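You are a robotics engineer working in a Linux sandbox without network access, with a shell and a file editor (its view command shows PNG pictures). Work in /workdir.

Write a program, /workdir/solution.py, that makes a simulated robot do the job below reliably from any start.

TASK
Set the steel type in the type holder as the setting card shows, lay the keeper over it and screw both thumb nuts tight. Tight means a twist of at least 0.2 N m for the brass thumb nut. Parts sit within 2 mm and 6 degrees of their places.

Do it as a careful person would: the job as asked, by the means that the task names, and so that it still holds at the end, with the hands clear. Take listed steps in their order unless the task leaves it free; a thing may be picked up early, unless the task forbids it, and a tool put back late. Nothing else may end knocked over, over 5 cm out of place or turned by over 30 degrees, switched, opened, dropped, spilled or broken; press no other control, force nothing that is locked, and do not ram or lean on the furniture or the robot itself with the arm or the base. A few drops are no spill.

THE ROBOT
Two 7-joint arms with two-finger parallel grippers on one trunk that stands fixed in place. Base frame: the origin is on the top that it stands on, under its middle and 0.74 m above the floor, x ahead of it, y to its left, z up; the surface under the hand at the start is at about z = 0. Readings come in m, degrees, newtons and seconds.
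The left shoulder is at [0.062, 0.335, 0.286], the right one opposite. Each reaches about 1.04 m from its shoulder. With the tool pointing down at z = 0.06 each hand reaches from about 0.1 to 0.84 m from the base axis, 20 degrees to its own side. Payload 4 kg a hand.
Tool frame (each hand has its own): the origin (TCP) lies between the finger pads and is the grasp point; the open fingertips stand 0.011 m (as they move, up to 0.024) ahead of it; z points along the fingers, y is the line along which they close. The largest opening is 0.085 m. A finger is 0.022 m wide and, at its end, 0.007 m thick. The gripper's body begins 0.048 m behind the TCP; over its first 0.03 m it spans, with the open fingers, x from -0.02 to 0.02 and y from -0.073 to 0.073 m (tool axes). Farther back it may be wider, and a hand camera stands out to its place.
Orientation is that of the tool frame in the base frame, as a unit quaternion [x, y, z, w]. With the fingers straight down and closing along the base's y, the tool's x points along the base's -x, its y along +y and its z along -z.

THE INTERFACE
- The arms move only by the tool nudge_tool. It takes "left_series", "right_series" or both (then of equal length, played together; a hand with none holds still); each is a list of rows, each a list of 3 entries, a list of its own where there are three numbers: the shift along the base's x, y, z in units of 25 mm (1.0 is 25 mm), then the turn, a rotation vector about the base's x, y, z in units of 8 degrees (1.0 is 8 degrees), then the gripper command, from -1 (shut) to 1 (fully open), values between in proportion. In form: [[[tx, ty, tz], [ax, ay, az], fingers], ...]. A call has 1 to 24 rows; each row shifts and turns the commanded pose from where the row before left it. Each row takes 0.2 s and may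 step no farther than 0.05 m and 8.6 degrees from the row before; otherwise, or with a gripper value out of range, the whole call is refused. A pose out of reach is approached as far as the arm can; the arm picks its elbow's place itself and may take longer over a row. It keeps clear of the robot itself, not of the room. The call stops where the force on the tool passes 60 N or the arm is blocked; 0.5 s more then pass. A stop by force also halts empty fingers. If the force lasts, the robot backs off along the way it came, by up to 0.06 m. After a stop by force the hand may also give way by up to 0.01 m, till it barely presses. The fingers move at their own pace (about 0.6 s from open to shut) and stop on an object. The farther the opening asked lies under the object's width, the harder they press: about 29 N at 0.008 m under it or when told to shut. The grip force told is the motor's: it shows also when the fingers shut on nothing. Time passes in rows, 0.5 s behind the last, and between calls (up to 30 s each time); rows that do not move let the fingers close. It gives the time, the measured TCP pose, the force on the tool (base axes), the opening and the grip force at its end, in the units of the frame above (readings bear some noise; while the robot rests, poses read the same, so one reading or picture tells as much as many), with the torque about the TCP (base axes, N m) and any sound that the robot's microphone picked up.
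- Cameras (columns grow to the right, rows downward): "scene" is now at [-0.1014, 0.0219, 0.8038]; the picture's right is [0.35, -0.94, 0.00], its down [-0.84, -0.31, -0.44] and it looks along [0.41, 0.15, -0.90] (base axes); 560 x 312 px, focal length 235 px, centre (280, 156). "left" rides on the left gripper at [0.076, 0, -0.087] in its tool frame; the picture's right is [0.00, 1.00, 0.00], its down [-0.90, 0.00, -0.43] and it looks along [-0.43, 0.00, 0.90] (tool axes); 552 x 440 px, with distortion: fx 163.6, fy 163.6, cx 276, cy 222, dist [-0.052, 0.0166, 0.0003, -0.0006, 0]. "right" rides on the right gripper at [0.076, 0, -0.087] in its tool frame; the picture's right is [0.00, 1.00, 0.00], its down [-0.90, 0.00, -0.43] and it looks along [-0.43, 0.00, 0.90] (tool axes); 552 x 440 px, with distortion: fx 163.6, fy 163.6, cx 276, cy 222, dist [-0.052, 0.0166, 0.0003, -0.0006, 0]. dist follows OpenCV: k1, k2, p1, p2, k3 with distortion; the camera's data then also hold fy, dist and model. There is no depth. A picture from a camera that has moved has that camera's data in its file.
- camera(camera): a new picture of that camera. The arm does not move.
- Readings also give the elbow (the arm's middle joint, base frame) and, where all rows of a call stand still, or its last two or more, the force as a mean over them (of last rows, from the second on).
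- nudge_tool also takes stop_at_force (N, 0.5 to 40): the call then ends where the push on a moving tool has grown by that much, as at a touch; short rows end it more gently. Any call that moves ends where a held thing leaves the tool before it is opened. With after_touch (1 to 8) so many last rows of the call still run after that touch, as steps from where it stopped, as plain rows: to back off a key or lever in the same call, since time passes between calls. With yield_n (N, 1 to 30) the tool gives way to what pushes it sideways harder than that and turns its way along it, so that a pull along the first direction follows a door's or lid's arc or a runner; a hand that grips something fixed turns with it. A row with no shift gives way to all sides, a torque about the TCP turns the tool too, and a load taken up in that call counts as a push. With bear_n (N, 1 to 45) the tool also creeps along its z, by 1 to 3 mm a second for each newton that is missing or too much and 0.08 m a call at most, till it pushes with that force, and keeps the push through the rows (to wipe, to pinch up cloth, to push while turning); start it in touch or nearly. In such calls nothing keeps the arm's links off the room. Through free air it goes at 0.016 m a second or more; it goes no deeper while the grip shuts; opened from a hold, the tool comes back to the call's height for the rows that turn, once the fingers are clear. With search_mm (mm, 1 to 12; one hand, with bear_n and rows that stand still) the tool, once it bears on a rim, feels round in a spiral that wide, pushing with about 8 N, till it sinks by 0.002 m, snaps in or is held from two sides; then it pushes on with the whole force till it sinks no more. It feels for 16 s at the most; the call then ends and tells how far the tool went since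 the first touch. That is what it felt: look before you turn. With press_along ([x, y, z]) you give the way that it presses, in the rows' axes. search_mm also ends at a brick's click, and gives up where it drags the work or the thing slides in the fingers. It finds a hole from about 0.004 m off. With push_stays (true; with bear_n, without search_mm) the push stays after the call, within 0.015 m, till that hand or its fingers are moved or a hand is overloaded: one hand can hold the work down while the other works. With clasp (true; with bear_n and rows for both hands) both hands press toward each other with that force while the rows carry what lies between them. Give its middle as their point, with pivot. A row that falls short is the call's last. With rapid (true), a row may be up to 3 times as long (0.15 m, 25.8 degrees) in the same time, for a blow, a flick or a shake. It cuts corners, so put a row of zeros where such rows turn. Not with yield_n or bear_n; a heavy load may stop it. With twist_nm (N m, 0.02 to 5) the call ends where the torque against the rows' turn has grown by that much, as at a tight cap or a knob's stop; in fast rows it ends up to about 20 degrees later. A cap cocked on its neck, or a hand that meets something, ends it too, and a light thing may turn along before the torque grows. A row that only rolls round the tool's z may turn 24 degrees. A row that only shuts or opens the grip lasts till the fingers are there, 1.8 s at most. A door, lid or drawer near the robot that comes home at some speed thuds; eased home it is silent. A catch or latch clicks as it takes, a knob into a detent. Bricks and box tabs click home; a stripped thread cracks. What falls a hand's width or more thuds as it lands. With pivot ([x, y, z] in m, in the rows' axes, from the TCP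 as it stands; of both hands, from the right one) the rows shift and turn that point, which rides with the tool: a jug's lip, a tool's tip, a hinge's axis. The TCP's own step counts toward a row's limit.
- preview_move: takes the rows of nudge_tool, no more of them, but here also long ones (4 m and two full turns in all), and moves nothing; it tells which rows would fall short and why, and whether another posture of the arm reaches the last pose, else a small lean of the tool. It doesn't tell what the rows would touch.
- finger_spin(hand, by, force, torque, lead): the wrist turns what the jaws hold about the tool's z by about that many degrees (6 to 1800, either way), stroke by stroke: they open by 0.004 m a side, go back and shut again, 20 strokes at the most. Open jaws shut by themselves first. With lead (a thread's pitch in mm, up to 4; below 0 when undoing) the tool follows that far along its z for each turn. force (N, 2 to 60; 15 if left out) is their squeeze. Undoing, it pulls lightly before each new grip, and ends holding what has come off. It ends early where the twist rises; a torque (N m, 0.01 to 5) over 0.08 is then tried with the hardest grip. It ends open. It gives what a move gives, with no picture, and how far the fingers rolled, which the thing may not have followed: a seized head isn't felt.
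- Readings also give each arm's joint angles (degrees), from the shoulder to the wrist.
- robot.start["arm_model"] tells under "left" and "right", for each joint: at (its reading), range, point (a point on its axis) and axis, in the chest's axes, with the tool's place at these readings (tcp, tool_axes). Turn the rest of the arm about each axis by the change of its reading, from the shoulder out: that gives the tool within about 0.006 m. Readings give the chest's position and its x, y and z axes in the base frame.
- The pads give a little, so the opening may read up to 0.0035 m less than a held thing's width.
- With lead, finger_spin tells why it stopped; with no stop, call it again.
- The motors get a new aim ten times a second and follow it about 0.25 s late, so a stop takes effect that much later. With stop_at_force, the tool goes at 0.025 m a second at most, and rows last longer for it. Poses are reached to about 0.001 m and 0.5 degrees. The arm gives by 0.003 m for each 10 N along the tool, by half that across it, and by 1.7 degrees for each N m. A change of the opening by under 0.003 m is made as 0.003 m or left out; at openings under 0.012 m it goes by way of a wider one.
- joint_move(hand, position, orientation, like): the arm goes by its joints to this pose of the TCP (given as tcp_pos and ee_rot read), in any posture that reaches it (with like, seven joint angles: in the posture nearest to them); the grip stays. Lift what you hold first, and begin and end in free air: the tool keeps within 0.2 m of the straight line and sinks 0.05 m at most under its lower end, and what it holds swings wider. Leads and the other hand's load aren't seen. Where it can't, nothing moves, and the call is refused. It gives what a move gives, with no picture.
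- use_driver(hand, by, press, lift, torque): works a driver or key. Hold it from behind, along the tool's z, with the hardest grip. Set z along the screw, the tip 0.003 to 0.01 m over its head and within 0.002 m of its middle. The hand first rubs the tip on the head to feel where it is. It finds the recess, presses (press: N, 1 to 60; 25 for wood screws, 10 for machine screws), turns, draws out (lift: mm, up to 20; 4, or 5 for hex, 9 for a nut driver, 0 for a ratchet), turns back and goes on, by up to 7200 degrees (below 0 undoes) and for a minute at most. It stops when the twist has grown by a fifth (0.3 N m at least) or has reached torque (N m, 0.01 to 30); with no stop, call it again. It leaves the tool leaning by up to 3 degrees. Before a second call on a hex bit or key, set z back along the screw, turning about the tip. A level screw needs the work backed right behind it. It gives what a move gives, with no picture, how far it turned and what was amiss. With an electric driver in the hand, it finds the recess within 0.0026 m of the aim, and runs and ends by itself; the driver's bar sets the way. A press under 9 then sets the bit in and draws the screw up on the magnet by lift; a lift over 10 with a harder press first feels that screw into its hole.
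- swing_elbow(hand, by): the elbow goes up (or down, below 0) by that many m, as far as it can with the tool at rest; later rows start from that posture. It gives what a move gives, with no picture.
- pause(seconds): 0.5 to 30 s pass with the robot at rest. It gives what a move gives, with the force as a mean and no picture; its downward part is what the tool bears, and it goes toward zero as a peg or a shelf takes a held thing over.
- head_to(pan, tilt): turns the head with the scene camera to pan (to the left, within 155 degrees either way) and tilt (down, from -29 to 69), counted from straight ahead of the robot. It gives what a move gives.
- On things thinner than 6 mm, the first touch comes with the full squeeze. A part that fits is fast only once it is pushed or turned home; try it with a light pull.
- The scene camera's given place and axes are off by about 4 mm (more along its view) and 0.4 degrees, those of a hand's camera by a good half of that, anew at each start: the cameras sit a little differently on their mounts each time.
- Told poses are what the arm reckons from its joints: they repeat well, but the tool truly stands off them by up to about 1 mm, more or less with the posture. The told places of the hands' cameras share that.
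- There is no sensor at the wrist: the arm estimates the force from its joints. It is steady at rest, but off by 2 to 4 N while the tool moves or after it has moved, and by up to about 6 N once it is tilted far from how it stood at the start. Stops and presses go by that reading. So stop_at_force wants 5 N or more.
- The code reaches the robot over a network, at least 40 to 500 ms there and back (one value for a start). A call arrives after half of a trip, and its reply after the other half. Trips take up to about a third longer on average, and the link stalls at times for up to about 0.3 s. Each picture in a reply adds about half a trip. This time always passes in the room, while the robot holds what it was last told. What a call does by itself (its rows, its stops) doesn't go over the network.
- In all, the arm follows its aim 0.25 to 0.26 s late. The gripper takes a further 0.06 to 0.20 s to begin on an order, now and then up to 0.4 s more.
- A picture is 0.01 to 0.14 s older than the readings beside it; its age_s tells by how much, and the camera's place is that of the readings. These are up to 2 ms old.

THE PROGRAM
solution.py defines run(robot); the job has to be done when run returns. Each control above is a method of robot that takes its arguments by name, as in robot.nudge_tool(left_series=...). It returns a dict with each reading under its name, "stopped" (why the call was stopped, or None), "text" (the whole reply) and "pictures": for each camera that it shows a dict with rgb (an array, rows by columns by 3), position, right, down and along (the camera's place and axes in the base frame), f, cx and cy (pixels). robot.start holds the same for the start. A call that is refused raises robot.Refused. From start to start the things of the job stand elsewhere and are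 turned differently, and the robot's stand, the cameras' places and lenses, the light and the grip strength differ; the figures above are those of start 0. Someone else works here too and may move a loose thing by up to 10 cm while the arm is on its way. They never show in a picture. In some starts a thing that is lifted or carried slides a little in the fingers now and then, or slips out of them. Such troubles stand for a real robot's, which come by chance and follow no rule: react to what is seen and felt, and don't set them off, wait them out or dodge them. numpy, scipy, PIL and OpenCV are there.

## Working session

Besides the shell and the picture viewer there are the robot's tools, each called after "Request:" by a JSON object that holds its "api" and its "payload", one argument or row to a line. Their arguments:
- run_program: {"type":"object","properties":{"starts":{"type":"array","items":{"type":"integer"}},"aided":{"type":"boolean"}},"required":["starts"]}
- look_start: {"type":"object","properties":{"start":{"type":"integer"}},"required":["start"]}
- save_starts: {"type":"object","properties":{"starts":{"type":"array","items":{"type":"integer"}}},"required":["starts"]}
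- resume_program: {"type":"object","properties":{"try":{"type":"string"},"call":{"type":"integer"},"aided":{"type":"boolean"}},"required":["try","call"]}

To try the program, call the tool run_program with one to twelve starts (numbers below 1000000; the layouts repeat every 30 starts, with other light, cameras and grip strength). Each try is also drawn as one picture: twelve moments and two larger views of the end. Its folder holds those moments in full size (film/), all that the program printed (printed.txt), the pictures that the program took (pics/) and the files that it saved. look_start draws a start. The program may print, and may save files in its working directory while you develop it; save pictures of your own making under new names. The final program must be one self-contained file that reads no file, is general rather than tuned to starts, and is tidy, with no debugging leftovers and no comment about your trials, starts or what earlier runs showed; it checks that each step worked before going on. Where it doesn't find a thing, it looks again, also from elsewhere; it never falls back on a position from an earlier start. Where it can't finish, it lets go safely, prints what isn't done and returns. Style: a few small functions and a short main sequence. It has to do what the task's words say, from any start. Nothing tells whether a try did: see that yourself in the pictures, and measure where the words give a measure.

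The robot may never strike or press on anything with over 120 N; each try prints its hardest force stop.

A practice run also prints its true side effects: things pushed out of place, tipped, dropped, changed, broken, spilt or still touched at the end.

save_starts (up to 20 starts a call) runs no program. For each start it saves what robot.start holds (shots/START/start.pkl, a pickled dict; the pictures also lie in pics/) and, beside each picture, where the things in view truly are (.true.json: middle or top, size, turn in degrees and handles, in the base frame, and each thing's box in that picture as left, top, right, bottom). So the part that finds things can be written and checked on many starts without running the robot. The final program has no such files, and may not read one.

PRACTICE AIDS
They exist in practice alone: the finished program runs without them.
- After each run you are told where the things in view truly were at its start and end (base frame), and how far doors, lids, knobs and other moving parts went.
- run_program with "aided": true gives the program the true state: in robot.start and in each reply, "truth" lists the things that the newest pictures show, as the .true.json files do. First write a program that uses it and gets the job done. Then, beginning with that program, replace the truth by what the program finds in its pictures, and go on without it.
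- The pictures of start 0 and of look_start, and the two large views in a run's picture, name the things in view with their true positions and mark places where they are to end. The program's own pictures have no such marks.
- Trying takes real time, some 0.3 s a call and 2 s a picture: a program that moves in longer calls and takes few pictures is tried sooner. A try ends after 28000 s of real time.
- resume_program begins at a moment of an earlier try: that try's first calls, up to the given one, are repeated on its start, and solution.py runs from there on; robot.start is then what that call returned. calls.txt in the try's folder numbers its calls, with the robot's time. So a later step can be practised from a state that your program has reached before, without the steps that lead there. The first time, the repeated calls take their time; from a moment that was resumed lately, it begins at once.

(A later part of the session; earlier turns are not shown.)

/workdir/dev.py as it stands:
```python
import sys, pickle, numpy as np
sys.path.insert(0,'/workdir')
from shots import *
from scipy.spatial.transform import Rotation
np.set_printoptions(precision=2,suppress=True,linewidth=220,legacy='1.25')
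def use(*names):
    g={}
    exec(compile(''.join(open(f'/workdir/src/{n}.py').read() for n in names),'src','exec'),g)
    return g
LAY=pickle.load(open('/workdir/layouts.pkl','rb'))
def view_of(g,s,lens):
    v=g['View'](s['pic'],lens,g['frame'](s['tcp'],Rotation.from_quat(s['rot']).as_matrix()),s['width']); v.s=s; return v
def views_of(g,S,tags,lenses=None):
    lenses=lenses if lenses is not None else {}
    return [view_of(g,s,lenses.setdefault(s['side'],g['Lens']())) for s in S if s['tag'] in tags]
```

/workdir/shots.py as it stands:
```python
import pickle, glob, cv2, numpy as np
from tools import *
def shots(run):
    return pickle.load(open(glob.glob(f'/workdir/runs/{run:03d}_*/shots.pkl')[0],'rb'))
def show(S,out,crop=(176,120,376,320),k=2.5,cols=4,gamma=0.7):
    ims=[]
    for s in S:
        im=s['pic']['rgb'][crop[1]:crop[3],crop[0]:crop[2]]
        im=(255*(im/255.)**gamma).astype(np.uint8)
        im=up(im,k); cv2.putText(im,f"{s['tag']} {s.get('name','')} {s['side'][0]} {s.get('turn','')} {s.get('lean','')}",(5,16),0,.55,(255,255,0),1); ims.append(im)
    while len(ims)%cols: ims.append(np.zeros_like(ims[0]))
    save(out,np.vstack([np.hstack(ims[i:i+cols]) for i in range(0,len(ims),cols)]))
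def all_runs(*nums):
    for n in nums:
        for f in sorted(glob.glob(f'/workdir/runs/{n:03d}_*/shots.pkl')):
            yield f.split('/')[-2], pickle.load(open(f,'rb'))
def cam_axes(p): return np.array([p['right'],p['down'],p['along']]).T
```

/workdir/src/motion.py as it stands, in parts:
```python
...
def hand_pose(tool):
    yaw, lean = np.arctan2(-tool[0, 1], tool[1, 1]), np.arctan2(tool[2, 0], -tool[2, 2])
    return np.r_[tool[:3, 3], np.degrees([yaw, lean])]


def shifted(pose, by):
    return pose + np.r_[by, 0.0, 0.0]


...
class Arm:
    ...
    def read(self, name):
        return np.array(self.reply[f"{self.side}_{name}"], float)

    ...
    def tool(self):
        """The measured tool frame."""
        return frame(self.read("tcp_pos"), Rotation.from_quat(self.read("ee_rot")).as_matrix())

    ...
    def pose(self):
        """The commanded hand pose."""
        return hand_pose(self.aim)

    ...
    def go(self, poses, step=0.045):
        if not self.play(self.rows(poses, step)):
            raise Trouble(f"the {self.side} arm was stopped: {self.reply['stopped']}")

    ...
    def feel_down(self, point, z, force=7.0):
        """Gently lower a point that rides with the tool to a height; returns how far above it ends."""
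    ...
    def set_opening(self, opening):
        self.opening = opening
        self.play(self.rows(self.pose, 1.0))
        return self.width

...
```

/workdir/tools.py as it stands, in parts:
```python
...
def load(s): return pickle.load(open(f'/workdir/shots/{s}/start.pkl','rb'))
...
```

Request:
{"api": "resume_program", "payload": {
  "try": "runs/015_start26",
  "call": 42,
  "aided": true
}}

```text
start 26: the program ran to its end; ended at 101 s after 0 calls; force stops 0; side effects: none; picture: runs/018_start26/film.png
truly, at the start (base frame, m): figure seven type middle [0.154, 0.431, 0.025], turned -77.0 degrees; dash type middle [0.168, 0.369, 0.025], turned -77.0 degrees; letter k type middle [0.175, 0.337, 0.025], turned -77.0 degrees; figure two type middle [0.216, 0.429, 0.025], turned -77.0 degrees; letter p type middle [0.23, 0.367, 0.025], turned -77.0 degrees; figure seven type middle [0.184, -0.06, 0.025], turned -62.0 degrees; figure four type middle [0.215, -0.116, 0.025], turned -62.0 degrees; type keeper middle [0.262, 0.176, 0.02], turned -90.0 degrees; brass thumb nut middle [0.302, 0.347, 0.008], turned -98.0 degrees; brass thumb nut middle [0.35, -0.066, 0.008], turned -63.0 degrees; setting card middle [0.496, 0.373, 0.133], turned -75.0 degrees; figure one type middle [0.223, 0.398, 0.025], turned -77.0 degrees; keeper rest middle [0.262, 0.176, 0.009], turned -90.0 degrees; type holder middle [0.195, 0.13, 0.027], turned -90.0 degrees; type block middle [0.194, 0.391, 0.008], turned -77.0 degrees; letter e type middle [0.161, 0.4, 0.025], turned -77.0 degrees
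truly, at the end (base frame, m): figure seven type middle [0.154, 0.431, 0.025], turned -77.0 degrees; dash type middle [0.168, 0.369, 0.025], turned -77.0 degrees; letter k type middle [0.175, 0.337, 0.025], turned -77.0 degrees; figure two type middle [0.216, 0.429, 0.025], turned -77.0 degrees; letter p type middle [0.23, 0.367, 0.025], turned -77.0 degrees; figure three type middle [0.139, -0.103, 0.025], turned -62.0 degrees; figure five type middle [0.154, -0.131, 0.025], turned -62.0 degrees; letter l type middle [0.17, -0.159, 0.025], turned -62.0 degrees; figure seven type middle [0.184, -0.06, 0.025], turned -62.0 degrees; type keeper middle [0.262, 0.176, 0.02], turned -90.0 degrees; brass thumb nut middle [0.302, 0.347, 0.008], turned -98.0 degrees; brass thumb nut middle [0.35, -0.066, 0.008], turned -63.0 degrees; type holder middle [0.195, 0.13, 0.027], turned -90.0 degrees; keeper rest middle [0.262, 0.176, 0.009], turned -90.0 degrees; letter e type middle [0.161, 0.4, 0.025], turned -77.0 degrees; type block middle [0.194, 0.391, 0.008], turned -77.0 degrees
clock: 100.8
left_tcp_pos: [0.1684, 0.7356, 0.3103]
left_ee_rot: [0.793, 0.609, 0.001, -0.001]
left_ft_force: [0.8, -0.8, 1.0]
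left_ft_torque: [0.41, 0.18, 0.17]
left_width: 0.0851
left_finger_force: 0.1
left_joint angles: [-51.2, 16.6, 32.5, 88.3, -9.0, 77.6, 9.4]
left_elbow: [0.1331, 0.43, 0.688]
right_tcp_pos: [0.1497, 0.2332, 0.1696]
right_ee_rot: [0.44, 0.886, 0.064, -0.128]
right_ft_force: [0.6, 0.8, 1.4]
right_ft_torque: [-0.17, -0.05, 0.1]
right_width: 0.0851
right_finger_force: 0.0
right_joint angles: [58.3, 38.4, -26.1, 84.9, 4.5, 48.7, 46.8]
right_elbow: [0.2011, -0.113, 0.6169]
right hand out of reach, approached as far as the arm can: row 16 (row 16: the arm would meet the other arm; short by 0.018 m and 6.0 degrees)
right joints allow a turn about the tool's z of: [260.0, -170.0]
chest position: [0.0, 0.0002, 0.286]
chest axes: [[1.0, 0.0, 0.0], [0.0, 1.0, 0.0], [0.0, 0.0,
```

```bash
cd /workdir && cut -c1-230 runs/015_start22/log.txt | sed -n '1,42p'; echo ...; grep -v "glyph see\|align" runs/015_start22/log.txt | cut -c1-220 | sed -n '72,125p'; ./py -c "
from dev import *
S=pickle.load(open('runs/015_start22/shots.pkl','rb'))
for i in (25,28,31,34,46,51):
    s=S[i]; print(i,s['tag'],s['pose'],np.round(s['tcp']*1000,1),[(t['name'],t['centre'],t['yaw'],t['tilt']) for t in s['truth'] if t['name'] in('letter k type','type holder')])
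show([S[i] for i in (23,24,25,28,31,44,45,46)],'tmp/a.png',crop=(196,170,356,330))
"
```

```text
[66s 40] stock True [('holder', [242.0, -174.0], -90), ('keeper', [374.0, -174.0], -108), ('type block', [186.0, 50.0], -60), ('type block', [246.0, -446.0], -57), ('nut', [378.0, 30.0], 0), ('nut', [410.0, -354.0], 0)] ('card', [
[101s 64]      align calibrate 0.94 [-3.4, 2.6, 0.0] [ 0.    0.   -0.17]
[101s 64]      align calibrate 0.94 [-0.0, 0.0, 0.0] [ 0.  0. -0.]
[101s 64] calibrated right [ 2.27  1.   -1.61 -0.14  0.27 -0.27  0.37] type holder err [-0.4, -0.6] yaw -0.2 tilt 0 shot 8
[111s 71]      align read_glyphs 1.0 [-1.0, -0.6, -0.3] [-0.84 -0.42 -0.18]
[111s 71] read_glyphs True shot 8
[114s 74]      align find_again 1.0 [1.0, -0.6, 0.0] [0.   0.   0.11]
[114s 74] find_again type block True type block err [-0.5, -0.7, -0.5] yaw 0.1 tilt 0 shot 9
[122s 79]      align find_again 1.0 [0.4, 0.2, 0.0] [0.   0.   0.91]
[122s 79] find_again type block True type block err [-0.2, 0.3, -0.5] yaw -0.1 tilt 0 shot 10
[122s 79] likeness [0.95 0.95 0.97 0.96 0.97 0.94 0.96 0.96 0.97 0.97] best spare [0.59 0.54 0.51 0.59 0.47 0.48 0.55 0.67 0.63 0.81]
[128s 84] == call 56 type ('right', 'pick', array([  0.24,  -0.47,   0.05, 123.91,  -4.  ]), 'goal', [244.6, -146.6, 8.0], 'cost', 21, 'of', 13, 'q', [-2, 16, 47, 140, -22, 35, 11])
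[131s 86]      glyph confirm 0.93 [0.0, 0.2] 
[131s 86]   confirm ([0.2, 0.1, 0.0], 'figure five type err [-0.9, 0.6, -0.0] yaw -0.1 tilt 0') shot 11
[140s 92]   picked w 0.0169
[149s 101]      align take_aim 1.0 [0.4, -0.1, 0.1] [ 0.  0. -0.]
[149s 101]      glyph see_held_type 0.84 [1.0, -0.2] 
[149s 101]      foot 0.88 [0.0, 0.2, -0.4]
[149s 101]      glyph see_held_type 0.73 [1.2, -0.2] 
[149s 101]      foot 0.84 [-0.0, -1.0, -0.2]
[149s 101]   aim shot 13 change [-0.4, 0.4, 1.0] [-0.29 -0.92 -0.  ] | held figure five type err [-0.4, -0.3, 0.2] yaw -0.0 tilt 4 | base type holder err [-0.5, -1.1] yaw -0.2 tilt 0 z 0.1
[157s 108]   HOVER type centre [1.0, 0.0, 45.0] foot [1.0, -0.2, 26.0] tilt 1 est 0.6 yaw 0.0 cam [1.0, 0.0] zerr -0.0
[158s 109]   felt to 17.3 F [ 1.   0.  -0.3]
[162s 112]      glyph stands_in_pocket 0.92 [-0.2, 0.4] figure five type err [-0.1, -0.9, 0.1] yaw -0.2 tilt 0
[202s 139]      align calibrate 0.99 [-1.0, -0.7, 0.0] [0.   0.   0.13]
[202s 139]      align calibrate 0.99 [-0.0, -0.0, 0.0] [0. 0. 0.]
[202s 139] calibrated left [-1.69 -0.37  2.11 -0.3  -0.02  0.04  0.39] type holder err [-1.2, -0.1] yaw -0.0 tilt 0 shot 22
[207s 142] == call 113 type ('left', 'pick', array([  0.19,  -0.01,   0.05, 120.11,  -0.  ]), 'goal', [244.7, -99.1, 8.1], 'cost', 0, 'of', 89, 'q', [62, 24, -9, 119, 7, 37, -16])
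[209s 144]      glyph confirm 0.93 [-0.8, -0.6] 
[209s 144]   confirm ([-0.9, 0.4, 0.0], 'letter k type err [-1.3, -0.4, -0.0] yaw 0.1 tilt 0') shot 22
[216s 148]   picked w 0.0173
[222s 155]      align take_aim 1.0 [-0.4, -0.1, -0.3] [ 0.    0.   -0.06]
[222s 155]      glyph see_held_type 0.79 [0.8, -2.0] 
[222s 155]      foot 0.88 [-0.0, -0.4, 0.6]
[222s 155]      glyph see_held_type 0.78 [0.2, -2.2] 
[222s 155]      foot 0.89 [0.0, -1.4, 1.2]
[222s 155]   aim shot 24 change [-0.7, 0.9, 0.2] [ 1.7  -1.35  0.  ] | held letter k type err [-1.4, 0.3, -0.2] yaw -0.1 tilt 8 | base type holder err [-1.3, 0.3] yaw -0.1 tilt 0 z -0.2
[229s 163]   HOVER type centre [1.0, 1.0, 46.0] foot [1.0, 1.5, 27.0] tilt 2 est 1.5 yaw 0.0 cam [1.0, -0.0] zerr -1.5
[231s 165]     # 135 nudge_tool STOP stopped in row 5 (left hand): the force on the tool changed by as much as was asked; the commanded pose now li
[232s 166]     # 136 nudge_tool STOP stopped in row 3 (left hand): the force on the tool changed by as much as was asked; the commanded pose now li
[232s 166]   felt to 21.3 F [-0.6 -0.3 -1.3]
[240s 175]      align take_aim 1.0 [-0.1, 0.0, 0.1] [0.   0.   0.03]
...
[339s 270]   confirm ([-0.6, 2.0, 0.0], 'letter k type err [-1.6, 0.0, 0.0] yaw 0.0 tilt 0') shot 43
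[346s 274]   picked w 0.0169
[354s 282]      foot 0.83 [0.0, -0.8, -2.8]
[354s 282]      foot 0.9 [0.0, -2.4, -2.8]
[354s 282]   aim shot 45 change [0.2, 1.6, 2.4] [0.36 0.22 0.  ] | held letter k type err [-1.9, 1.6, -1.7] yaw -0.0 tilt 8 | base type holder err [-1.3, 0.0] yaw -0.1 tilt 0 z -0.2
[360s 288]   HOVER type centre [2.0, 0.0, 47.0] foot [2.0, 0.1, 28.0] tilt 1 est 0.3 yaw 0.0 cam [1.0, -0.0] zerr -2.0
[362s 290]   felt to 19.2 F [-0.1 -1.   4.9]
[366s 293]      glyph stands_in_pocket 0.91 [0.2, 0.0] letter k type err [-1.2, -0.2, -0.2] yaw -0.1 tilt 0
[369s 295] == call 261 type ('left', 'pick', array([  0.26,  -0.4 ,   0.05, 123.91,  12.  ]), 'goal', [243.7, -114.0, 7.8], 'cost', 12, 'of', 24, 'q', [75, 65, -6, 35, 11, 70, -24])
[372s 297]      glyph confirm 0.96 [-0.2, -0.4] 
[372s 297]   confirm ([-0.4, -0.1, 0.0], 'figure seven type err [-0.7, -0.6, -0.0] yaw -0.1 tilt 0') shot 48
[379s 302]   picked w 0.0173
[386s 309]      foot 0.96 [0.0, -0.6, -2.0]
[386s 309]      foot 0.95 [0.0, -0.6, -1.8]
[386s 309]   aim shot 50 change [-0.2, 0.7, 1.5] [2.16 0.09 0.  ] | held figure seven type err [-1.7, 0.0, -2.5] yaw 0.3 tilt 3 | base type holder err [-0.9, -0.5] yaw -0.0 tilt 0 z -0.4
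[395s 317]   HOVER type centre [2.0, 0.0, 47.0] foot [2.0, 0.7, 28.0] tilt 2 est 2.1 yaw -1.0 cam [1.0, -0.0] zerr -2.4
[397s 318]   felt to 19.7 F [-1.8  0.9  4.1]
[404s 326]      foot 0.97 [-0.0, 0.0, -0.8]
[404s 326]      foot 0.94 [-0.0, -0.2, 0.2]
[404s 326]   aim shot 53 change [0.1, 0.1, 0.1] [ 0.02  0.15 -0.  ] | held figure seven type err [-1.4, -0.1, -2.4] yaw 0.9 tilt 3 | base type holder err [-1.1, -0.4] yaw -0.0 tilt 0 z -0.2
[412s 335]   HOVER type centre [1.0, 0.0, 47.0] foot [1.1, 0.7, 28.0] tilt 2 est 2.3 yaw -1.0 cam [1.0, -0.0] zerr -1.5
[414s 337]   felt to 16.0 F [-0.3  0.2  0.5]
[418s 340]      glyph stands_in_pocket 0.94 [-0.0, -0.2] figure seven type err [-1.3, -0.4, -0.2] yaw -0.0 tilt 0
[423s 343] == call 310 type ('left', 'pick', array([  0.21,  -0.44,   0.05, 123.91,  16.  ]), 'goal', [243.9, -130.4, 7.8], 'cost', 29, 'of', 8, 'q', [75, 73, -37, 24, 44, 75, -35])
[425s 345]      glyph confirm 0.94 [-0.0, -0.6] 
[425s 345]   confirm ([-0.5, -0.3, 0.0], 'figure three type err [-1.3, -0.4, -0.0] yaw -0.1 tilt 0') shot 56
[434s 350]   picked w 0.0169
[436s 353]     # 322 nudge_tool STOP stopped in row 10 (left hand): the held thing left the tool; the commanded pose is now the measured one
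[436s 353] TROUBLE a part slipped out of the fingers call 322
[443s 358] find_again holder True type holder err [-1.1, -0.1] yaw 0.0 tilt 0 shot 57
[448s 361] == call 329 type ('left', 'pick', array([ 0.3 , -0.15,  0.13, 98.54, -0.7 ]), 'goal', [243.9, -130.1, 7.8], 'cost', 0, 'of', 76, 'q', [37, 47, -53, 75, 37, 77, -8])
[450s 363]      glyph confirm 0.11 [1.8, -3.2] 
[450s 363]   confirm None shot 58
[450s 363] TROUBLE the type is no longer where it was call 332
[456s 367] find_again holder True type holder err [-1.3, -0.1] yaw -0.0 tilt 0 shot 59
[461s 370] == call 339 type ('left', 'pick', array([ 0.3 , -0.15,  0.13, 98.54, -0.7 ]), 'goal', [243.7, -130.1, 7.8], 'cost', 0, 'of', 76, 'q', [37, 47, -53, 75, 37, 77, -9])
[464s 372]      glyph confirm 0.1 [5.0, -3.2] 
[464s 372]   confirm None shot 60
[464s 372] TROUBLE the type is no longer where it was call 342
[470s 376] find_again holder True type holder err [-1.1, -0.2] yaw 0.0 tilt 0 shot 61
[475s 379] == call 349 type ('left', 'pick', array([ 0.3 , -0.15,  0.13, 98.54, -0.7 ]), 'goal', [243.9, -130.2, 7.8], 'cost', 0, 'of', 76, 'q', [38, 46, -52, 75, 36, 76, -8])
[477s 381]      glyph confirm 0.1 [4.4, -3.4] 
[477s 381]   confirm None shot 62
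[477s 381] TROUBLE the type is no longer where it was call 352
[487s 387] end
25 _before_feel/new [ 0.25 -0.1   0.07 89.89  1.34] [245.9 -98.   68.7] [('letter k type', [0.246, -0.099, 0.046], -90.0, 2), ('type holder', [0.245, -0.17, 0.027], -90.0, 0)]
28 _before_feel/new [ 0.25 -0.1   0.07 89.92  1.46] [245.6 -98.1  68.7] [('letter k type', [0.246, -0.099, 0.045], -90.0, 2), ('type holder', [0.245, -0.17, 0.027], -90.0, 0)]
31 _before_feel/new [ 0.25 -0.1   0.07 89.94  0.01] [ 245.7 -100.3   71.6] [('letter k type', [0.246, -0.101, 0.046], -90.0, 0), ('type holder', [0.245, -0.17, 0.027], -90.0, 0)]
34 _before_feel/new [ 0.25 -0.1   0.07 89.92  0.36] [246.  -97.3  71.9] [('letter k type', [0.246, -0.098, 0.046], -90.0, 1), ('type holder', [0.245, -0.17, 0.027], -90.0, 0)]
46 _before_feel/new [ 0.25 -0.1   0.07 89.94 -0.45] [245.4 -97.8  71.8] [('letter k type', [0.245, -0.1, 0.047], -90.0, 1), ('type holder', [0.245, -0.17, 0.027], -90.0, 0)]
51 _before_feel/new [ 0.24 -0.11  0.07 89.43 11.99] [ 244.9 -111.4   71.8] [('letter k type', [0.245, -0.098, 0.027], -90.0, 0), ('type holder', [0.245, -0.17, 0.027], -90.0, 0)]
```

View /workdir/tmp/a.png

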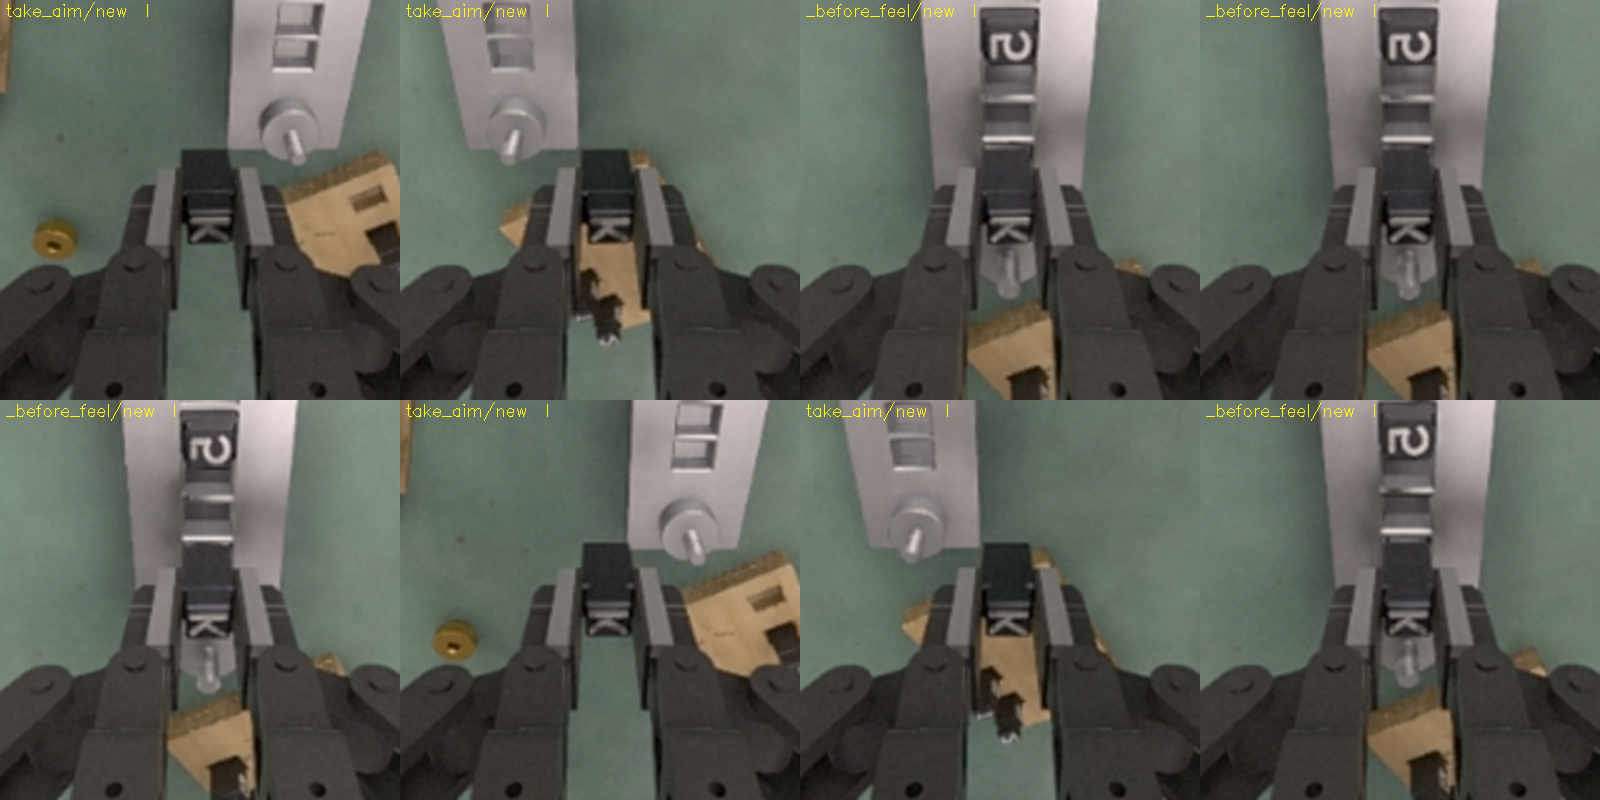

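```bash
cd /workdir && sed -n 130,137p runs/015_start22/calls.txt; cat src/motion.py src/camera.py > solution.py; cat >> solution.py <<'E'
def run(robot):
    np.set_printoptions(precision=1,suppress=True,linewidth=200)
    a=Arm(robot,'left'); a.opening=0; home=a.pose.copy(); log=open('log.txt','w')
    def tr():
        T=robot.camera(camera='left')['truth']
        return [(t['name'][:8],t['centre'],t['yaw'],t['tilt']) for t in T if t['name'] in('letter k type','type holder')]
    for off in ([0,0],[2,0],[-2,-2],[0,3],[2.5,-2.5],[-3.5,1],[-1,1]):
        a.go(shifted(home,np.r_[off,0]/1000),.004)
        left=a.feel_down(np.zeros(3),home[2]-.0088); t0=a.reply['clock']
        print(off,'felt',round(left*1000,1),a.tool[:3,3]*1000,file=log)
        if left>.0025:
            a.reply=robot.nudge_tool(left_series=[[[0,0,0],[0,0,0],-1]]*2,bear_n=8,search_mm=4,press_along=[0,0,-1])
            print('   ',a.reply['stopped'],[l for l in a.reply['text'].split('\n') if 'search' in l or 'touch' in l or 'sank' in l],round(a.reply['clock']-t0,1),(a.tool[:3,3]-home[:3])*1000,a.read('ft_force'),a.width,file=log)
            a.aim=a.tool
        print('   ',tr(),file=log)
        a.go(np.r_[a.pose[:2],home[2]+.002,home[3:]],.004)
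        print('   ',tr(),file=log); log.flush()
E
```

```text
130 225.6 s nudge_tool
131 226.8 s nudge_tool
132 227.8 s nudge_tool
133 228.9 s pause
134 229.1 s camera
135 231.1 s nudge_tool
136 232.5 s nudge_tool
137 234.3 s nudge_tool
```

Request:
{"api": "resume_program", "payload": {
  "try": "runs/015_start22",
  "call": 134,
  "aided": true
}}

```text
start 22: the program ran to its end; ended at 302 s after 47 calls; force stops 0; side effects: ty left4 is still touched; picture: runs/019_start22/film.png
truly, at the start (base frame, m): figure seven type middle [0.141, 0.078, 0.025], turned -60.0 degrees; dash type middle [0.173, 0.022, 0.025], turned -60.0 degrees; letter k type middle [0.189, -0.005, 0.025], turned -60.0 degrees; figure two type middle [0.201, 0.094, 0.025], turned -60.0 degrees; letter p type middle [0.233, 0.039, 0.025], turned -60.0 degrees; figure three type middle [0.218, -0.445, 0.025], turned -56.0 degrees; figure five type middle [0.236, -0.472, 0.025], turned -56.0 degrees; letter l type middle [0.253, -0.498, 0.025], turned -56.0 degrees; figure seven type middle [0.258, -0.398, 0.025], turned -56.0 degrees; figure four type middle [0.294, -0.452, 0.025], turned -56.0 degrees; type keeper middle [0.379, -0.172, 0.02], turned -108.0 degrees; brass thumb nut middle [0.38, 0.035, 0.008], turned -108.0 degrees; brass thumb nut middle [0.413, -0.348, 0.008], turned -107.0 degrees; setting card middle [0.588, -0.014, 0.133], turned -94.0 degrees; type holder leaflet middle [0.565, -0.497, 0.133], turned -93.0 degrees; figure one type middle [0.217, 0.066, 0.025], turned -60.0 degrees
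truly, at the end (base frame, m): figure seven type middle [0.141, 0.078, 0.025], turned -60.0 degrees; letter k type middle [0.245, -0.098, 0.049], turned -90.0 degrees; letter p type middle [0.233, 0.039, 0.025], turned -60.0 degrees; figure five type middle [0.245, -0.146, 0.027], turned -90.0 degrees; letter l type middle [0.253, -0.498, 0.025], turned -56.0 degrees; figure four type middle [0.294, -0.452, 0.025], turned -56.0 degrees; type keeper middle [0.379, -0.172, 0.02], turned -108.0 degrees; brass thumb nut middle [0.38, 0.035, 0.008], turned -108.0 degrees; brass thumb nut middle [0.413, -0.348, 0.008], turned -107.0 degrees; type holder middle [0.245, -0.17, 0.027], turned -90.0 degrees; keeper rest middle [0.379, -0.172, 0.009], turned -108.0 degrees; type block middle [0.191, 0.051, 0.008], turned -60.0 degrees; letter e type middle [0.157, 0.05, 0.025], turned -60.0 degrees; letter f type middle [0.276, -0.425, 0.025], turned -56.0 degrees; setting card middle [0.588, -0.014, 0.133], turned -94.0 degrees; type block middle [0.251, -0.442, 0.008], turned -56.0 degrees
```

```bash
cd /workdir && cut -c1-420 runs/019_start22/log.txt
```

```text
[0, 0] felt 4.5 [245.5 -97.5  64.4]
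    stopped in row 2 (left hand): it sank and bears again, or is held from two sides; the commanded pose is now the measured one ['the left tool went since the first touch: [-0.0004, 0.0006, -0.0141]', 'stopped in row 2 (left hand): it sank and bears again, or is held from two sides; the commanded pose is now the measured one'] 3.2 [ -0.5   0.6 -18.7] [-0.9  0.1  0.9] 0.0169
    [('letter k', [0.245, -0.098, 0.027], -90.0, 0), ('type hol', [0.245, -0.17, 0.027], -90.0, 0)]
    [('letter k', [0.244, -0.098, 0.046], -90.0, 0), ('type hol', [0.245, -0.17, 0.027], -90.0, 0)]
[2, 0] felt 5.2 [247.9 -97.7  65.1]
    stopped in row 2 (left hand): it sank and bears again, or is held from two sides; the commanded pose is now the measured one ['the left tool went since the first touch: [-0.0025, 0.0011, -0.015]', 'stopped in row 2 (left hand): it sank and bears again, or is held from two sides; the commanded pose is now the measured one'] 4.2 [ -0.2   1.1 -18.7] [-1.3 -1.2 -0.2] 0.0169
    [('letter k', [0.245, -0.098, 0.027], -90.0, 1), ('type hol', [0.245, -0.17, 0.027], -90.0, 0)]
    [('letter k', [0.245, -0.098, 0.048], -90.0, 0), ('type hol', [0.245, -0.17, 0.027], -90.0, 0)]
[-2, -2] felt 5.1 [ 243.5 -100.4   65. ]
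    stopped in row 2 (left hand): it sank and bears again, or is held from two sides; the commanded pose is now the measured one ['the left tool went since the first touch: [0.0004, 0.0039, -0.0147]', 'stopped in row 2 (left hand): it sank and bears again, or is held from two sides; the commanded pose is now the measured one'] 7.3 [ -1.9   1.3 -18.6] [-1.6 -1.2  0.3] 0.0169
    [('letter k', [0.245, -0.098, 0.027], -90.0, 2), ('type hol', [0.245, -0.17, 0.027], -90.0, 0)]
    [('letter k', [0.244, -0.098, 0.047], -90.0, 1), ('type hol', [0.245, -0.17, 0.027], -90.0, 0)]
[0, 3] felt 5.0 [246.  -94.6  64.9]
    stopped in row 2 (left hand): it sank and bears again, or is held from two sides; the commanded pose is now the measured one ['the left tool went since the first touch: [-0.0003, -0.0016, -0.015]', 'stopped in row 2 (left hand): it sank and bears again, or is held from two sides; the commanded pose is now the measured one'] 4.0 [ -0.4   1.5 -18.7] [-1.6 -1.2  0.4] 0.0169
    [('letter k', [0.245, -0.098, 0.027], -90.0, 1), ('type hol', [0.245, -0.17, 0.027], -90.0, 0)]
    [('letter k', [0.245, -0.097, 0.048], -90.0, 0), ('type hol', [0.245, -0.17, 0.027], -90.0, 0)]
[2.5, -2.5] felt 4.7 [ 248.5 -100.3   64.6]
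    stopped in row 2 (left hand): it sank and bears again, or is held from two sides; the commanded pose is now the measured one ['the left tool went since the first touch: [-0.003, 0.004, -0.0151]', 'stopped in row 2 (left hand): it sank and bears again, or is held from two sides; the commanded pose is now the measured one'] 6.6 [ -0.5   1.2 -19. ] [-2.  -1.1  2.9] 0.0169
    [('letter k', [0.245, -0.098, 0.027], -90.0, 0), ('type hol', [0.245, -0.17, 0.027], -90.0, 0)]
    [('letter k', [0.246, -0.098, 0.048], -90.0, 0), ('type hol', [0.245, -0.17, 0.027], -90.0, 0)]
[-3.5, 1] felt 4.6 [242.6 -96.6  64.5]
    stopped in row 2 (left hand): it sank and bears again, or is held from two sides; the commanded pose is now the measured one ['the left tool went since the first touch: [0.0023, 0.0003, -0.0149]', 'stopped in row 2 (left hand): it sank and bears again, or is held from two sides; the commanded pose is now the measured one'] 5.1 [ -1.    1.6 -19.1] [-0.7 -2.4  0.7] 0.0169
    [('letter k', [0.245, -0.098, 0.027], -90.0, 1), ('type hol', [0.245, -0.17, 0.027], -90.0, 0)]
    [('letter k', [0.244, -0.098, 0.048], -90.0, 0), ('type hol', [0.245, -0.17, 0.027], -90.0, 0)]
[-1, 1] felt 0.2 [244.9 -97.3  60.1]
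    [('letter k', [0.245, -0.098, 0.038], -90.0, 0), ('type hol', [0.245, -0.17, 0.027], -90.0, 0)]
    [('letter k', [0.245, -0.098, 0.049], -90.0, 0), ('type hol', [0.245, -0.17, 0.027], -90.0, 0)]
```

```bash
cd /workdir && sed -n '583,592p;626,636p' runs/015_start0/calls.txt | tr '\n' ';'; cat src/motion.py src/camera.py > solution.py; cat >> solution.py <<'E'
def run(robot):
    np.set_printoptions(precision=1,suppress=True,linewidth=200)
    a=Arm(robot,'right'); a.opening=0; home=a.pose.copy(); log=open('log.txt','w')
    def tr():
        T=robot.camera(camera='right')['truth']
        return [(t['name'][:8],t['centre'],t['yaw'],t['tilt']) for t in T if t['name'] in('brass thumb nut','type holder','type keeper') and t['centre'][2]>.02]
    print(home*1000,file=log)
    for off in ([0,0],[1.5,0],[2.5,0],[-2,-2],[0,3],[2.5,-2.5],[-3.5,1],[0,-1]):
        a.go(shifted(home,np.r_[off,0]/1000),.004)
        left=a.feel_down(np.zeros(3),home[2]-.012); t0=a.reply['clock']
        print(off,'felt',round(left*1000+44,1),a.tool[:3,3]*1000,tr(),file=log)
        if left>.0065 or off[1]==-1:
            a.reply=robot.nudge_tool(right_series=[[[0,0,0],[0,0,0],-1]]*2,bear_n=8,search_mm=4,press_along=[0,0,-1])
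            print('   ',(a.reply['stopped'] or '')[30:100],round(a.reply['clock']-t0,1),(a.tool[:3,3]-home[:3])*1000+[0,0,56],a.read('ft_force'),a.width,file=log)
            a.aim=a.tool
            print('   ',tr(),file=log)
        a.go(np.r_[a.pose[:2],home[2]+.002,home[3:]],.004)
        print('   ',tr(),file=log); log.flush()
E
./py -c "
from dev import *
S=pickle.load(open('runs/015_start0/shots.pkl','rb'))
show([S[i] for i in (112,113,116,117,118,119,120,121)],'tmp/a.png',crop=(126,20,426,300),k=1.4)
"
```

```text
583 798.2 s nudge_tool;584 799.3 s nudge_tool;585 800.4 s nudge_tool;586 801.5 s pause;587 801.7 s camera;588 804.7 s nudge_tool;589 805.8 s nudge_tool;590 807.1 s nudge_tool;591 808.1 s nudge_tool;592 811.4 s nudge_tool;626 861.1 s nudge_tool;627 862.2 s pause;628 862.4 s camera;629 864.4 s nudge_tool;630 865.7 s nudge_tool;631 929.8 s finger_spin;632 1001.8 s finger_spin;633 1061.1 s finger_spin;634 1140.1 s finger_spin;635 1141.5 s nudge_tool;636 1143.0 s nudge_tool;
```

Request:
{"api": "resume_program", "payload": {
  "try": "runs/015_start0",
  "call": 628,
  "aided": true
}}

```text
start 0: the program ran to its end; ended at 948 s after 57 calls; force stops 0; side effects: ty nut2 is still touched; picture: runs/020_start0/film.png
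truly, at the start (base frame, m): figure seven type middle [0.204, 0.548, 0.025], turned -74.0 degrees; dash type middle [0.221, 0.487, 0.025], turned -74.0 degrees; letter k type middle [0.23, 0.456, 0.025], turned -74.0 degrees; figure two type middle [0.266, 0.55, 0.025], turned -74.0 degrees; letter p type middle [0.284, 0.488, 0.025], turned -74.0 degrees; figure three type middle [0.185, -0.018, 0.025], turned -110.0 degrees; figure five type middle [0.174, -0.048, 0.025], turned -110.0 degrees; letter l type middle [0.163, -0.078, 0.025], turned -110.0 degrees; figure seven type middle [0.247, -0.023, 0.025], turned -110.0 degrees; figure four type middle [0.225, -0.083, 0.025], turned -110.0 degrees; type keeper middle [0.347, 0.233, 0.02], turned -76.0 degrees; brass thumb nut middle [0.304, 0.391, 0.008], turned -78.0 degrees; brass thumb nut middle [0.345, 0.034, 0.008], turned -97.0 degrees; setting card middle [0.552, 0.366, 0.133], turned -80.0 degrees; figure one type middle [0.275, 0.519, 0.025], turned -74.0 degrees; type holder leaflet middle [0.578, -0.09, 0.133], turned -89.0 degrees
truly, at the end (base frame, m): figure seven type middle [0.245, 0.284, 0.027], turned -90.0 degrees; dash type middle [0.245, 0.22, 0.027], turned -90.0 degrees; letter k type middle [0.245, 0.3, 0.027], turned -90.0 degrees; figure two type middle [0.245, 0.236, 0.027], turned -90.0 degrees; letter p type middle [0.245, 0.156, 0.027], turned -90.0 degrees; figure three type middle [0.245, 0.268, 0.027], turned -90.0 degrees; figure five type middle [0.245, 0.252, 0.027], turned -90.0 degrees; letter l type middle [0.245, 0.172, 0.027], turned -90.0 degrees; figure seven type middle [0.245, 0.205, 0.027], turned -90.0 degrees; figure four type middle [0.245, 0.188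, 0.027], turned -90.0 degrees; type keeper middle [0.245, 0.229, 0.039], turned -90.0 degrees; brass thumb nut middle [0.304, 0.391, 0.008], turned -78.0 degrees; brass thumb nut middle [0.245, 0.336, 0.07], turned 99.0 degrees; type holder middle [0.245, 0.228, 0.027], turned -90.0 degrees; keeper rest middle [0.347, 0.233, 0.009], turned -76.0 degrees; type block middle [0.246, 0.51, 0.008], turned -74.0 degrees
```

```bash
cd /workdir && cut -c1-300 runs/020_start0/log.txt
```

```text
[  245.3   335.6    84.8 -9755.6    94.7]
[0, 0] felt 48.7 [245.  336.1  77.5] [('type kee', [0.245, 0.231, 0.039], -90.0, 0), ('brass th', [0.245, 0.336, 0.057], 93.0, 0), ('type hol', [0.245, 0.23, 0.027], -90.0, 0)]
    [('type kee', [0.245, 0.231, 0.039], -90.0, 0), ('brass th', [0.245, 0.336, 0.066], 93.0, 0), ('type hol', [0.245, 0.23, 0.027], -90.0, 0)]
[1.5, 0] felt 48.8 [245.4 335.8  77.6] [('type kee', [0.245, 0.231, 0.039], -90.0, 0), ('brass th', [0.245, 0.336, 0.057], 93.0, 0), ('type hol', [0.245, 0.23, 0.027], -90.0, 0)]
    [('type kee', [0.245, 0.231, 0.039], -90.0, 0), ('brass th', [0.246, 0.336, 0.067], 93.0, 0), ('type hol', [0.245, 0.23, 0.027], -90.0, 0)]
[2.5, 0] felt 51.7 [246.8 336.1  80.5] [('type kee', [0.245, 0.231, 0.039], -90.0, 0), ('brass th', [0.247, 0.336, 0.06], 94.0, 0), ('type hol', [0.245, 0.23, 0.027], -90.0, 0)]
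     it sank and bears again, or is held from two sides; the commanded pos 6.7 [ 0.5 -0.4 47.7] [-1.5  0.8  1.3] 0.0279
    [('type kee', [0.245, 0.231, 0.039], -90.0, 0), ('brass th', [0.245, 0.336, 0.057], 95.0, 0), ('type hol', [0.245, 0.23, 0.027], -90.0, 0)]
    [('type kee', [0.245, 0.231, 0.039], -90.0, 0), ('brass th', [0.245, 0.335, 0.067], 95.0, 1), ('type hol', [0.245, 0.23, 0.027], -90.0, 0)]
[-2, -2] felt 52.6 [243.7 334.1  81.4] [('type kee', [0.245, 0.231, 0.039], -90.0, 0), ('brass th', [0.243, 0.334, 0.061], 95.0, 0), ('type hol', [0.245, 0.23, 0.027], -90.0, 0)]
     it sank and bears again, or is held from two sides; the commanded pos 8.1 [ 0.   0.4 47.2] [ 0.2 -0.3  2.4] 0.0275
    [('type kee', [0.245, 0.231, 0.039], -90.0, 0), ('brass th', [0.245, 0.336, 0.057], 97.0, 0), ('type hol', [0.245, 0.23, 0.027], -90.0, 0)]
    [('type kee', [0.245, 0.231, 0.039], -90.0, 0), ('brass th', [0.245, 0.336, 0.068], 97.0, 1), ('type hol', [0.245, 0.23, 0.027], -90.0, 0)]
[0, 3] felt 51.8 [245.  338.7  80.6] [('type kee', [0.245, 0.231, 0.039], -90.0, 0), ('brass th', [0.245, 0.339, 0.061], 97.0, 1), ('type hol', [0.245, 0.23, 0.027], -90.0, 0)]
     it sank and bears again, or is held from two sides; the commanded pos 5.0 [ 0.1  0.2 46.4] [0.1 0.1 2.2] 0.0275
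    [('type kee', [0.245, 0.231, 0.039], -90.0, 0), ('brass th', [0.245, 0.336, 0.057], 97.0, 0), ('type hol', [0.245, 0.23, 0.027], -90.0, 0)]
    [('type kee', [0.245, 0.231, 0.039], -90.0, 0), ('brass th', [0.246, 0.336, 0.068], 97.0, 0), ('type hol', [0.245, 0.23, 0.027], -90.0, 0)]
[2.5, -2.5] felt 50.8 [247.7 333.1  79.6] [('type kee', [0.245, 0.231, 0.039], -90.0, 0), ('brass th', [0.247, 0.333, 0.061], 97.0, 1), ('type hol', [0.245, 0.23, 0.027], -90.0, 0)]
     it sank and bears again, or is held from two sides; the commanded pos 8.4 [ 0.3  0.2 45.4] [ 0.4 -0.6  1.5] 0.0275
    [('type kee', [0.245, 0.231, 0.039], -90.0, 0), ('brass th', [0.245, 0.336, 0.057], 98.0, 0), ('type hol', [0.245, 0.23, 0.027], -90.0, 0)]
    [('type kee', [0.245, 0.231, 0.039], -90.0, 0), ('brass th', [0.245, 0.336, 0.069], 98.0, 1), ('type hol', [0.245, 0.23, 0.027], -90.0, 0)]
[-3.5, 1] felt 49.6 [242.  337.   78.4] [('type kee', [0.245, 0.231, 0.039], -90.0, 0), ('brass th', [0.242, 0.337, 0.061], 98.0, 1), ('type hol', [0.245, 0.23, 0.027], -90.0, 0)]
    [('type kee', [0.245, 0.231, 0.039], -90.0, 0), ('brass th', [0.242, 0.337, 0.07], 98.0, 1), ('type hol', [0.245, 0.23, 0.027], -90.0, 0)]
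[0, -1] felt 45.4 [245.5 335.4  74.2] [('type kee', [0.245, 0.23, 0.039], -90.0, 0), ('brass th', [0.245, 0.336, 0.057], 98.0, 0), ('type hol', [0.245, 0.23, 0.027], -90.0, 0)]
     it sank and bears again, or is held from two sides; the commanded pos 7.2 [ 0.3 -1.7 44.8] [-0.1 -2.   2. ] 0.0275
    [('type kee', [0.245, 0.229, 0.039], -90.0, 0), ('brass th', [0.245, 0.334, 0.057], 98.0, 0), ('type hol', [0.245, 0.228, 0.027], -90.0, 0)]
    [('type kee', [0.245, 0.229, 0.039], -90.0, 0), ('brass th', [0.245, 0.336, 0.07], 99.0, 0), ('type hol', [0.245, 0.228, 0.027], -90.0, 0)]
```

View /workdir/tmp/a.png

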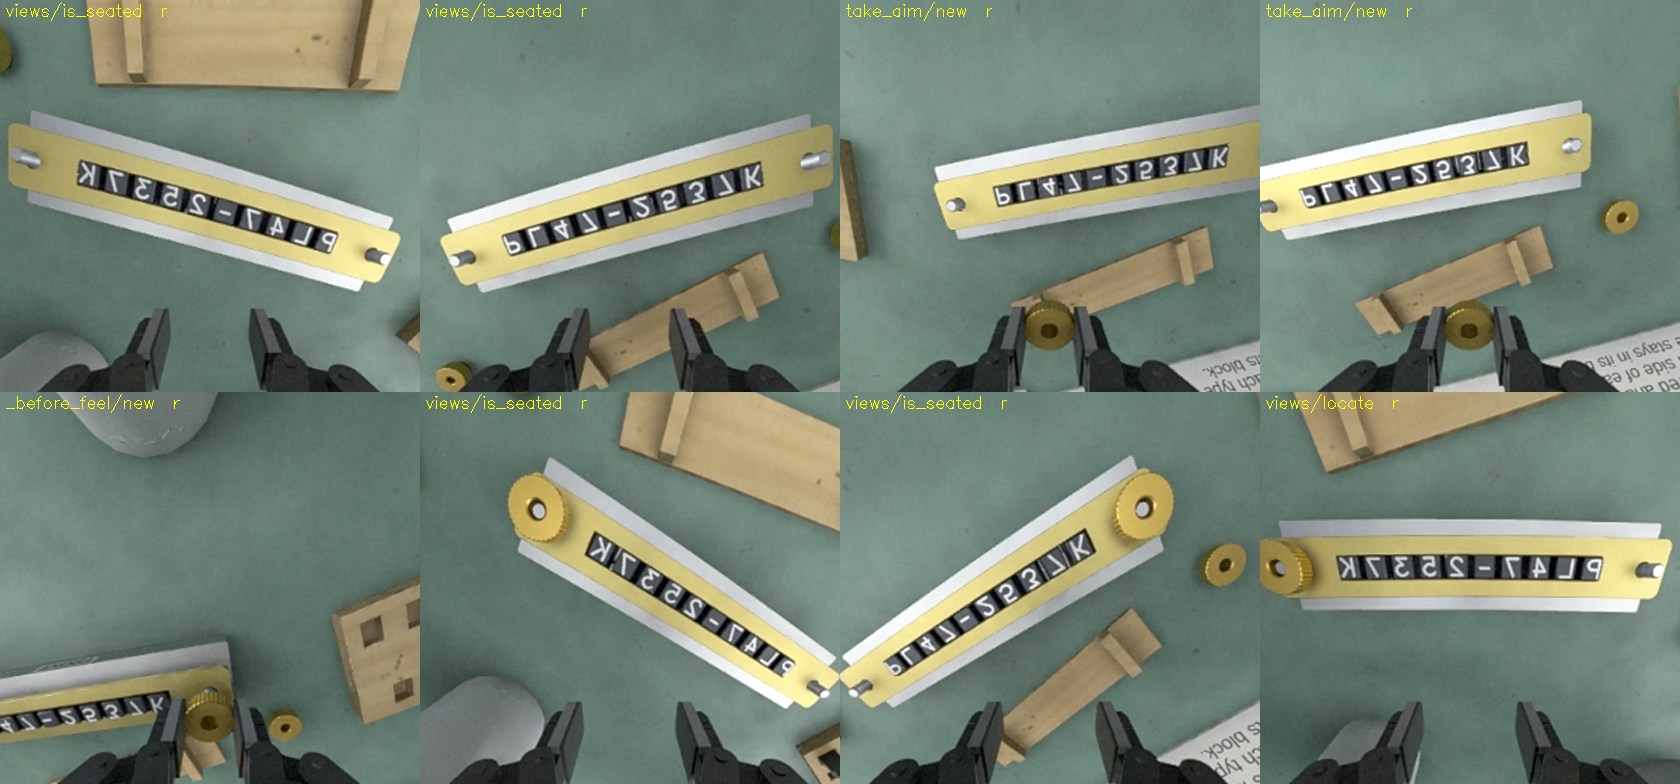

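```bash
cd /workdir && cat src/motion.py src/camera.py > solution.py; cat >> solution.py <<'E'
def run(robot):
    np.set_printoptions(precision=2,suppress=True,linewidth=200)
    a=Arm(robot,'right'); log=open('log.txt','w'); print(robot.start['text'],file=log)
    def tr():
        T=robot.camera(camera='right')['truth']
        return [(t['name'][:8],t['centre'],t['yaw']) for t in T if t['name'] in('brass thumb nut','type holder') and t['centre'][2]>.02]
    a.set_opening(0); home=a.pose.copy(); print(a.width,a.read('finger_force'),tr(),file=log)
    for d in (0,.5,1,1.5,2,3,4,6,8,12,16,24,40):
        a.go(home+[0,0,0,d,0]); a.reply=robot.pause(seconds=.5)
        print(d,round(hand_pose(a.tool)[3]-home[3],2),a.read('ft_torque'),a.read('ft_force'),tr(),file=log)
E
```

```text
(no output)
```

Request:
{"api": "resume_program", "payload": {
  "try": "runs/015_start0",
  "call": 634,
  "aided": true
}}

```text
start 0: the program ran to its end; ended at 1173 s after 41 calls; force stops 0; side effects: ty nut2 is still touched; picture: runs/021_start0/film.png
truly, at the start (base frame, m): figure seven type middle [0.204, 0.548, 0.025], turned -74.0 degrees; dash type middle [0.221, 0.487, 0.025], turned -74.0 degrees; letter k type middle [0.23, 0.456, 0.025], turned -74.0 degrees; figure two type middle [0.266, 0.55, 0.025], turned -74.0 degrees; letter p type middle [0.284, 0.488, 0.025], turned -74.0 degrees; figure three type middle [0.185, -0.018, 0.025], turned -110.0 degrees; figure five type middle [0.174, -0.048, 0.025], turned -110.0 degrees; letter l type middle [0.163, -0.078, 0.025], turned -110.0 degrees; figure seven type middle [0.247, -0.023, 0.025], turned -110.0 degrees; figure four type middle [0.225, -0.083, 0.025], turned -110.0 degrees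; type keeper middle [0.347, 0.233, 0.02], turned -76.0 degrees; brass thumb nut middle [0.304, 0.391, 0.008], turned -78.0 degrees; brass thumb nut middle [0.345, 0.034, 0.008], turned -97.0 degrees; setting card middle [0.552, 0.366, 0.133], turned -80.0 degrees; figure one type middle [0.275, 0.519, 0.025], turned -74.0 degrees; type holder leaflet middle [0.578, -0.09, 0.133], turned -89.0 degrees
truly, at the end (base frame, m): figure seven type middle [0.244, 0.286, 0.027], turned -90.0 degrees; dash type middle [0.245, 0.222, 0.027], turned -90.0 degrees; letter k type middle [0.244, 0.302, 0.027], turned -90.0 degrees; figure two type middle [0.245, 0.238, 0.027], turned -90.0 degrees; letter p type middle [0.245, 0.158, 0.027], turned -90.0 degrees; figure three type middle [0.245, 0.27, 0.027], turned -90.0 degrees; figure five type middle [0.245, 0.254, 0.027], turned -90.0 degrees; letter l type middle [0.245, 0.174, 0.027], turned -90.0 degrees; figure seven type middle [0.245, 0.206, 0.027], turned -90.0 degrees; figure four type middle [0.245, 0.19, 0.027], turned -90.0 degrees; type keeper middle [0.245, 0.231, 0.039], turned -90.0 degrees; brass thumb nut middle [0.304, 0.391, 0.008], turned -78.0 degrees; brass thumb nut middle [0.244, 0.336, 0.049], turned 84.0 degrees; type holder middle [0.245, 0.23, 0.027], turned -90.0 degrees; keeper rest middle [0.347, 0.233, 0.009], turned -76.0 degrees; type block middle [0.246, 0.51, 0.008], turned -74.0 degrees
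```

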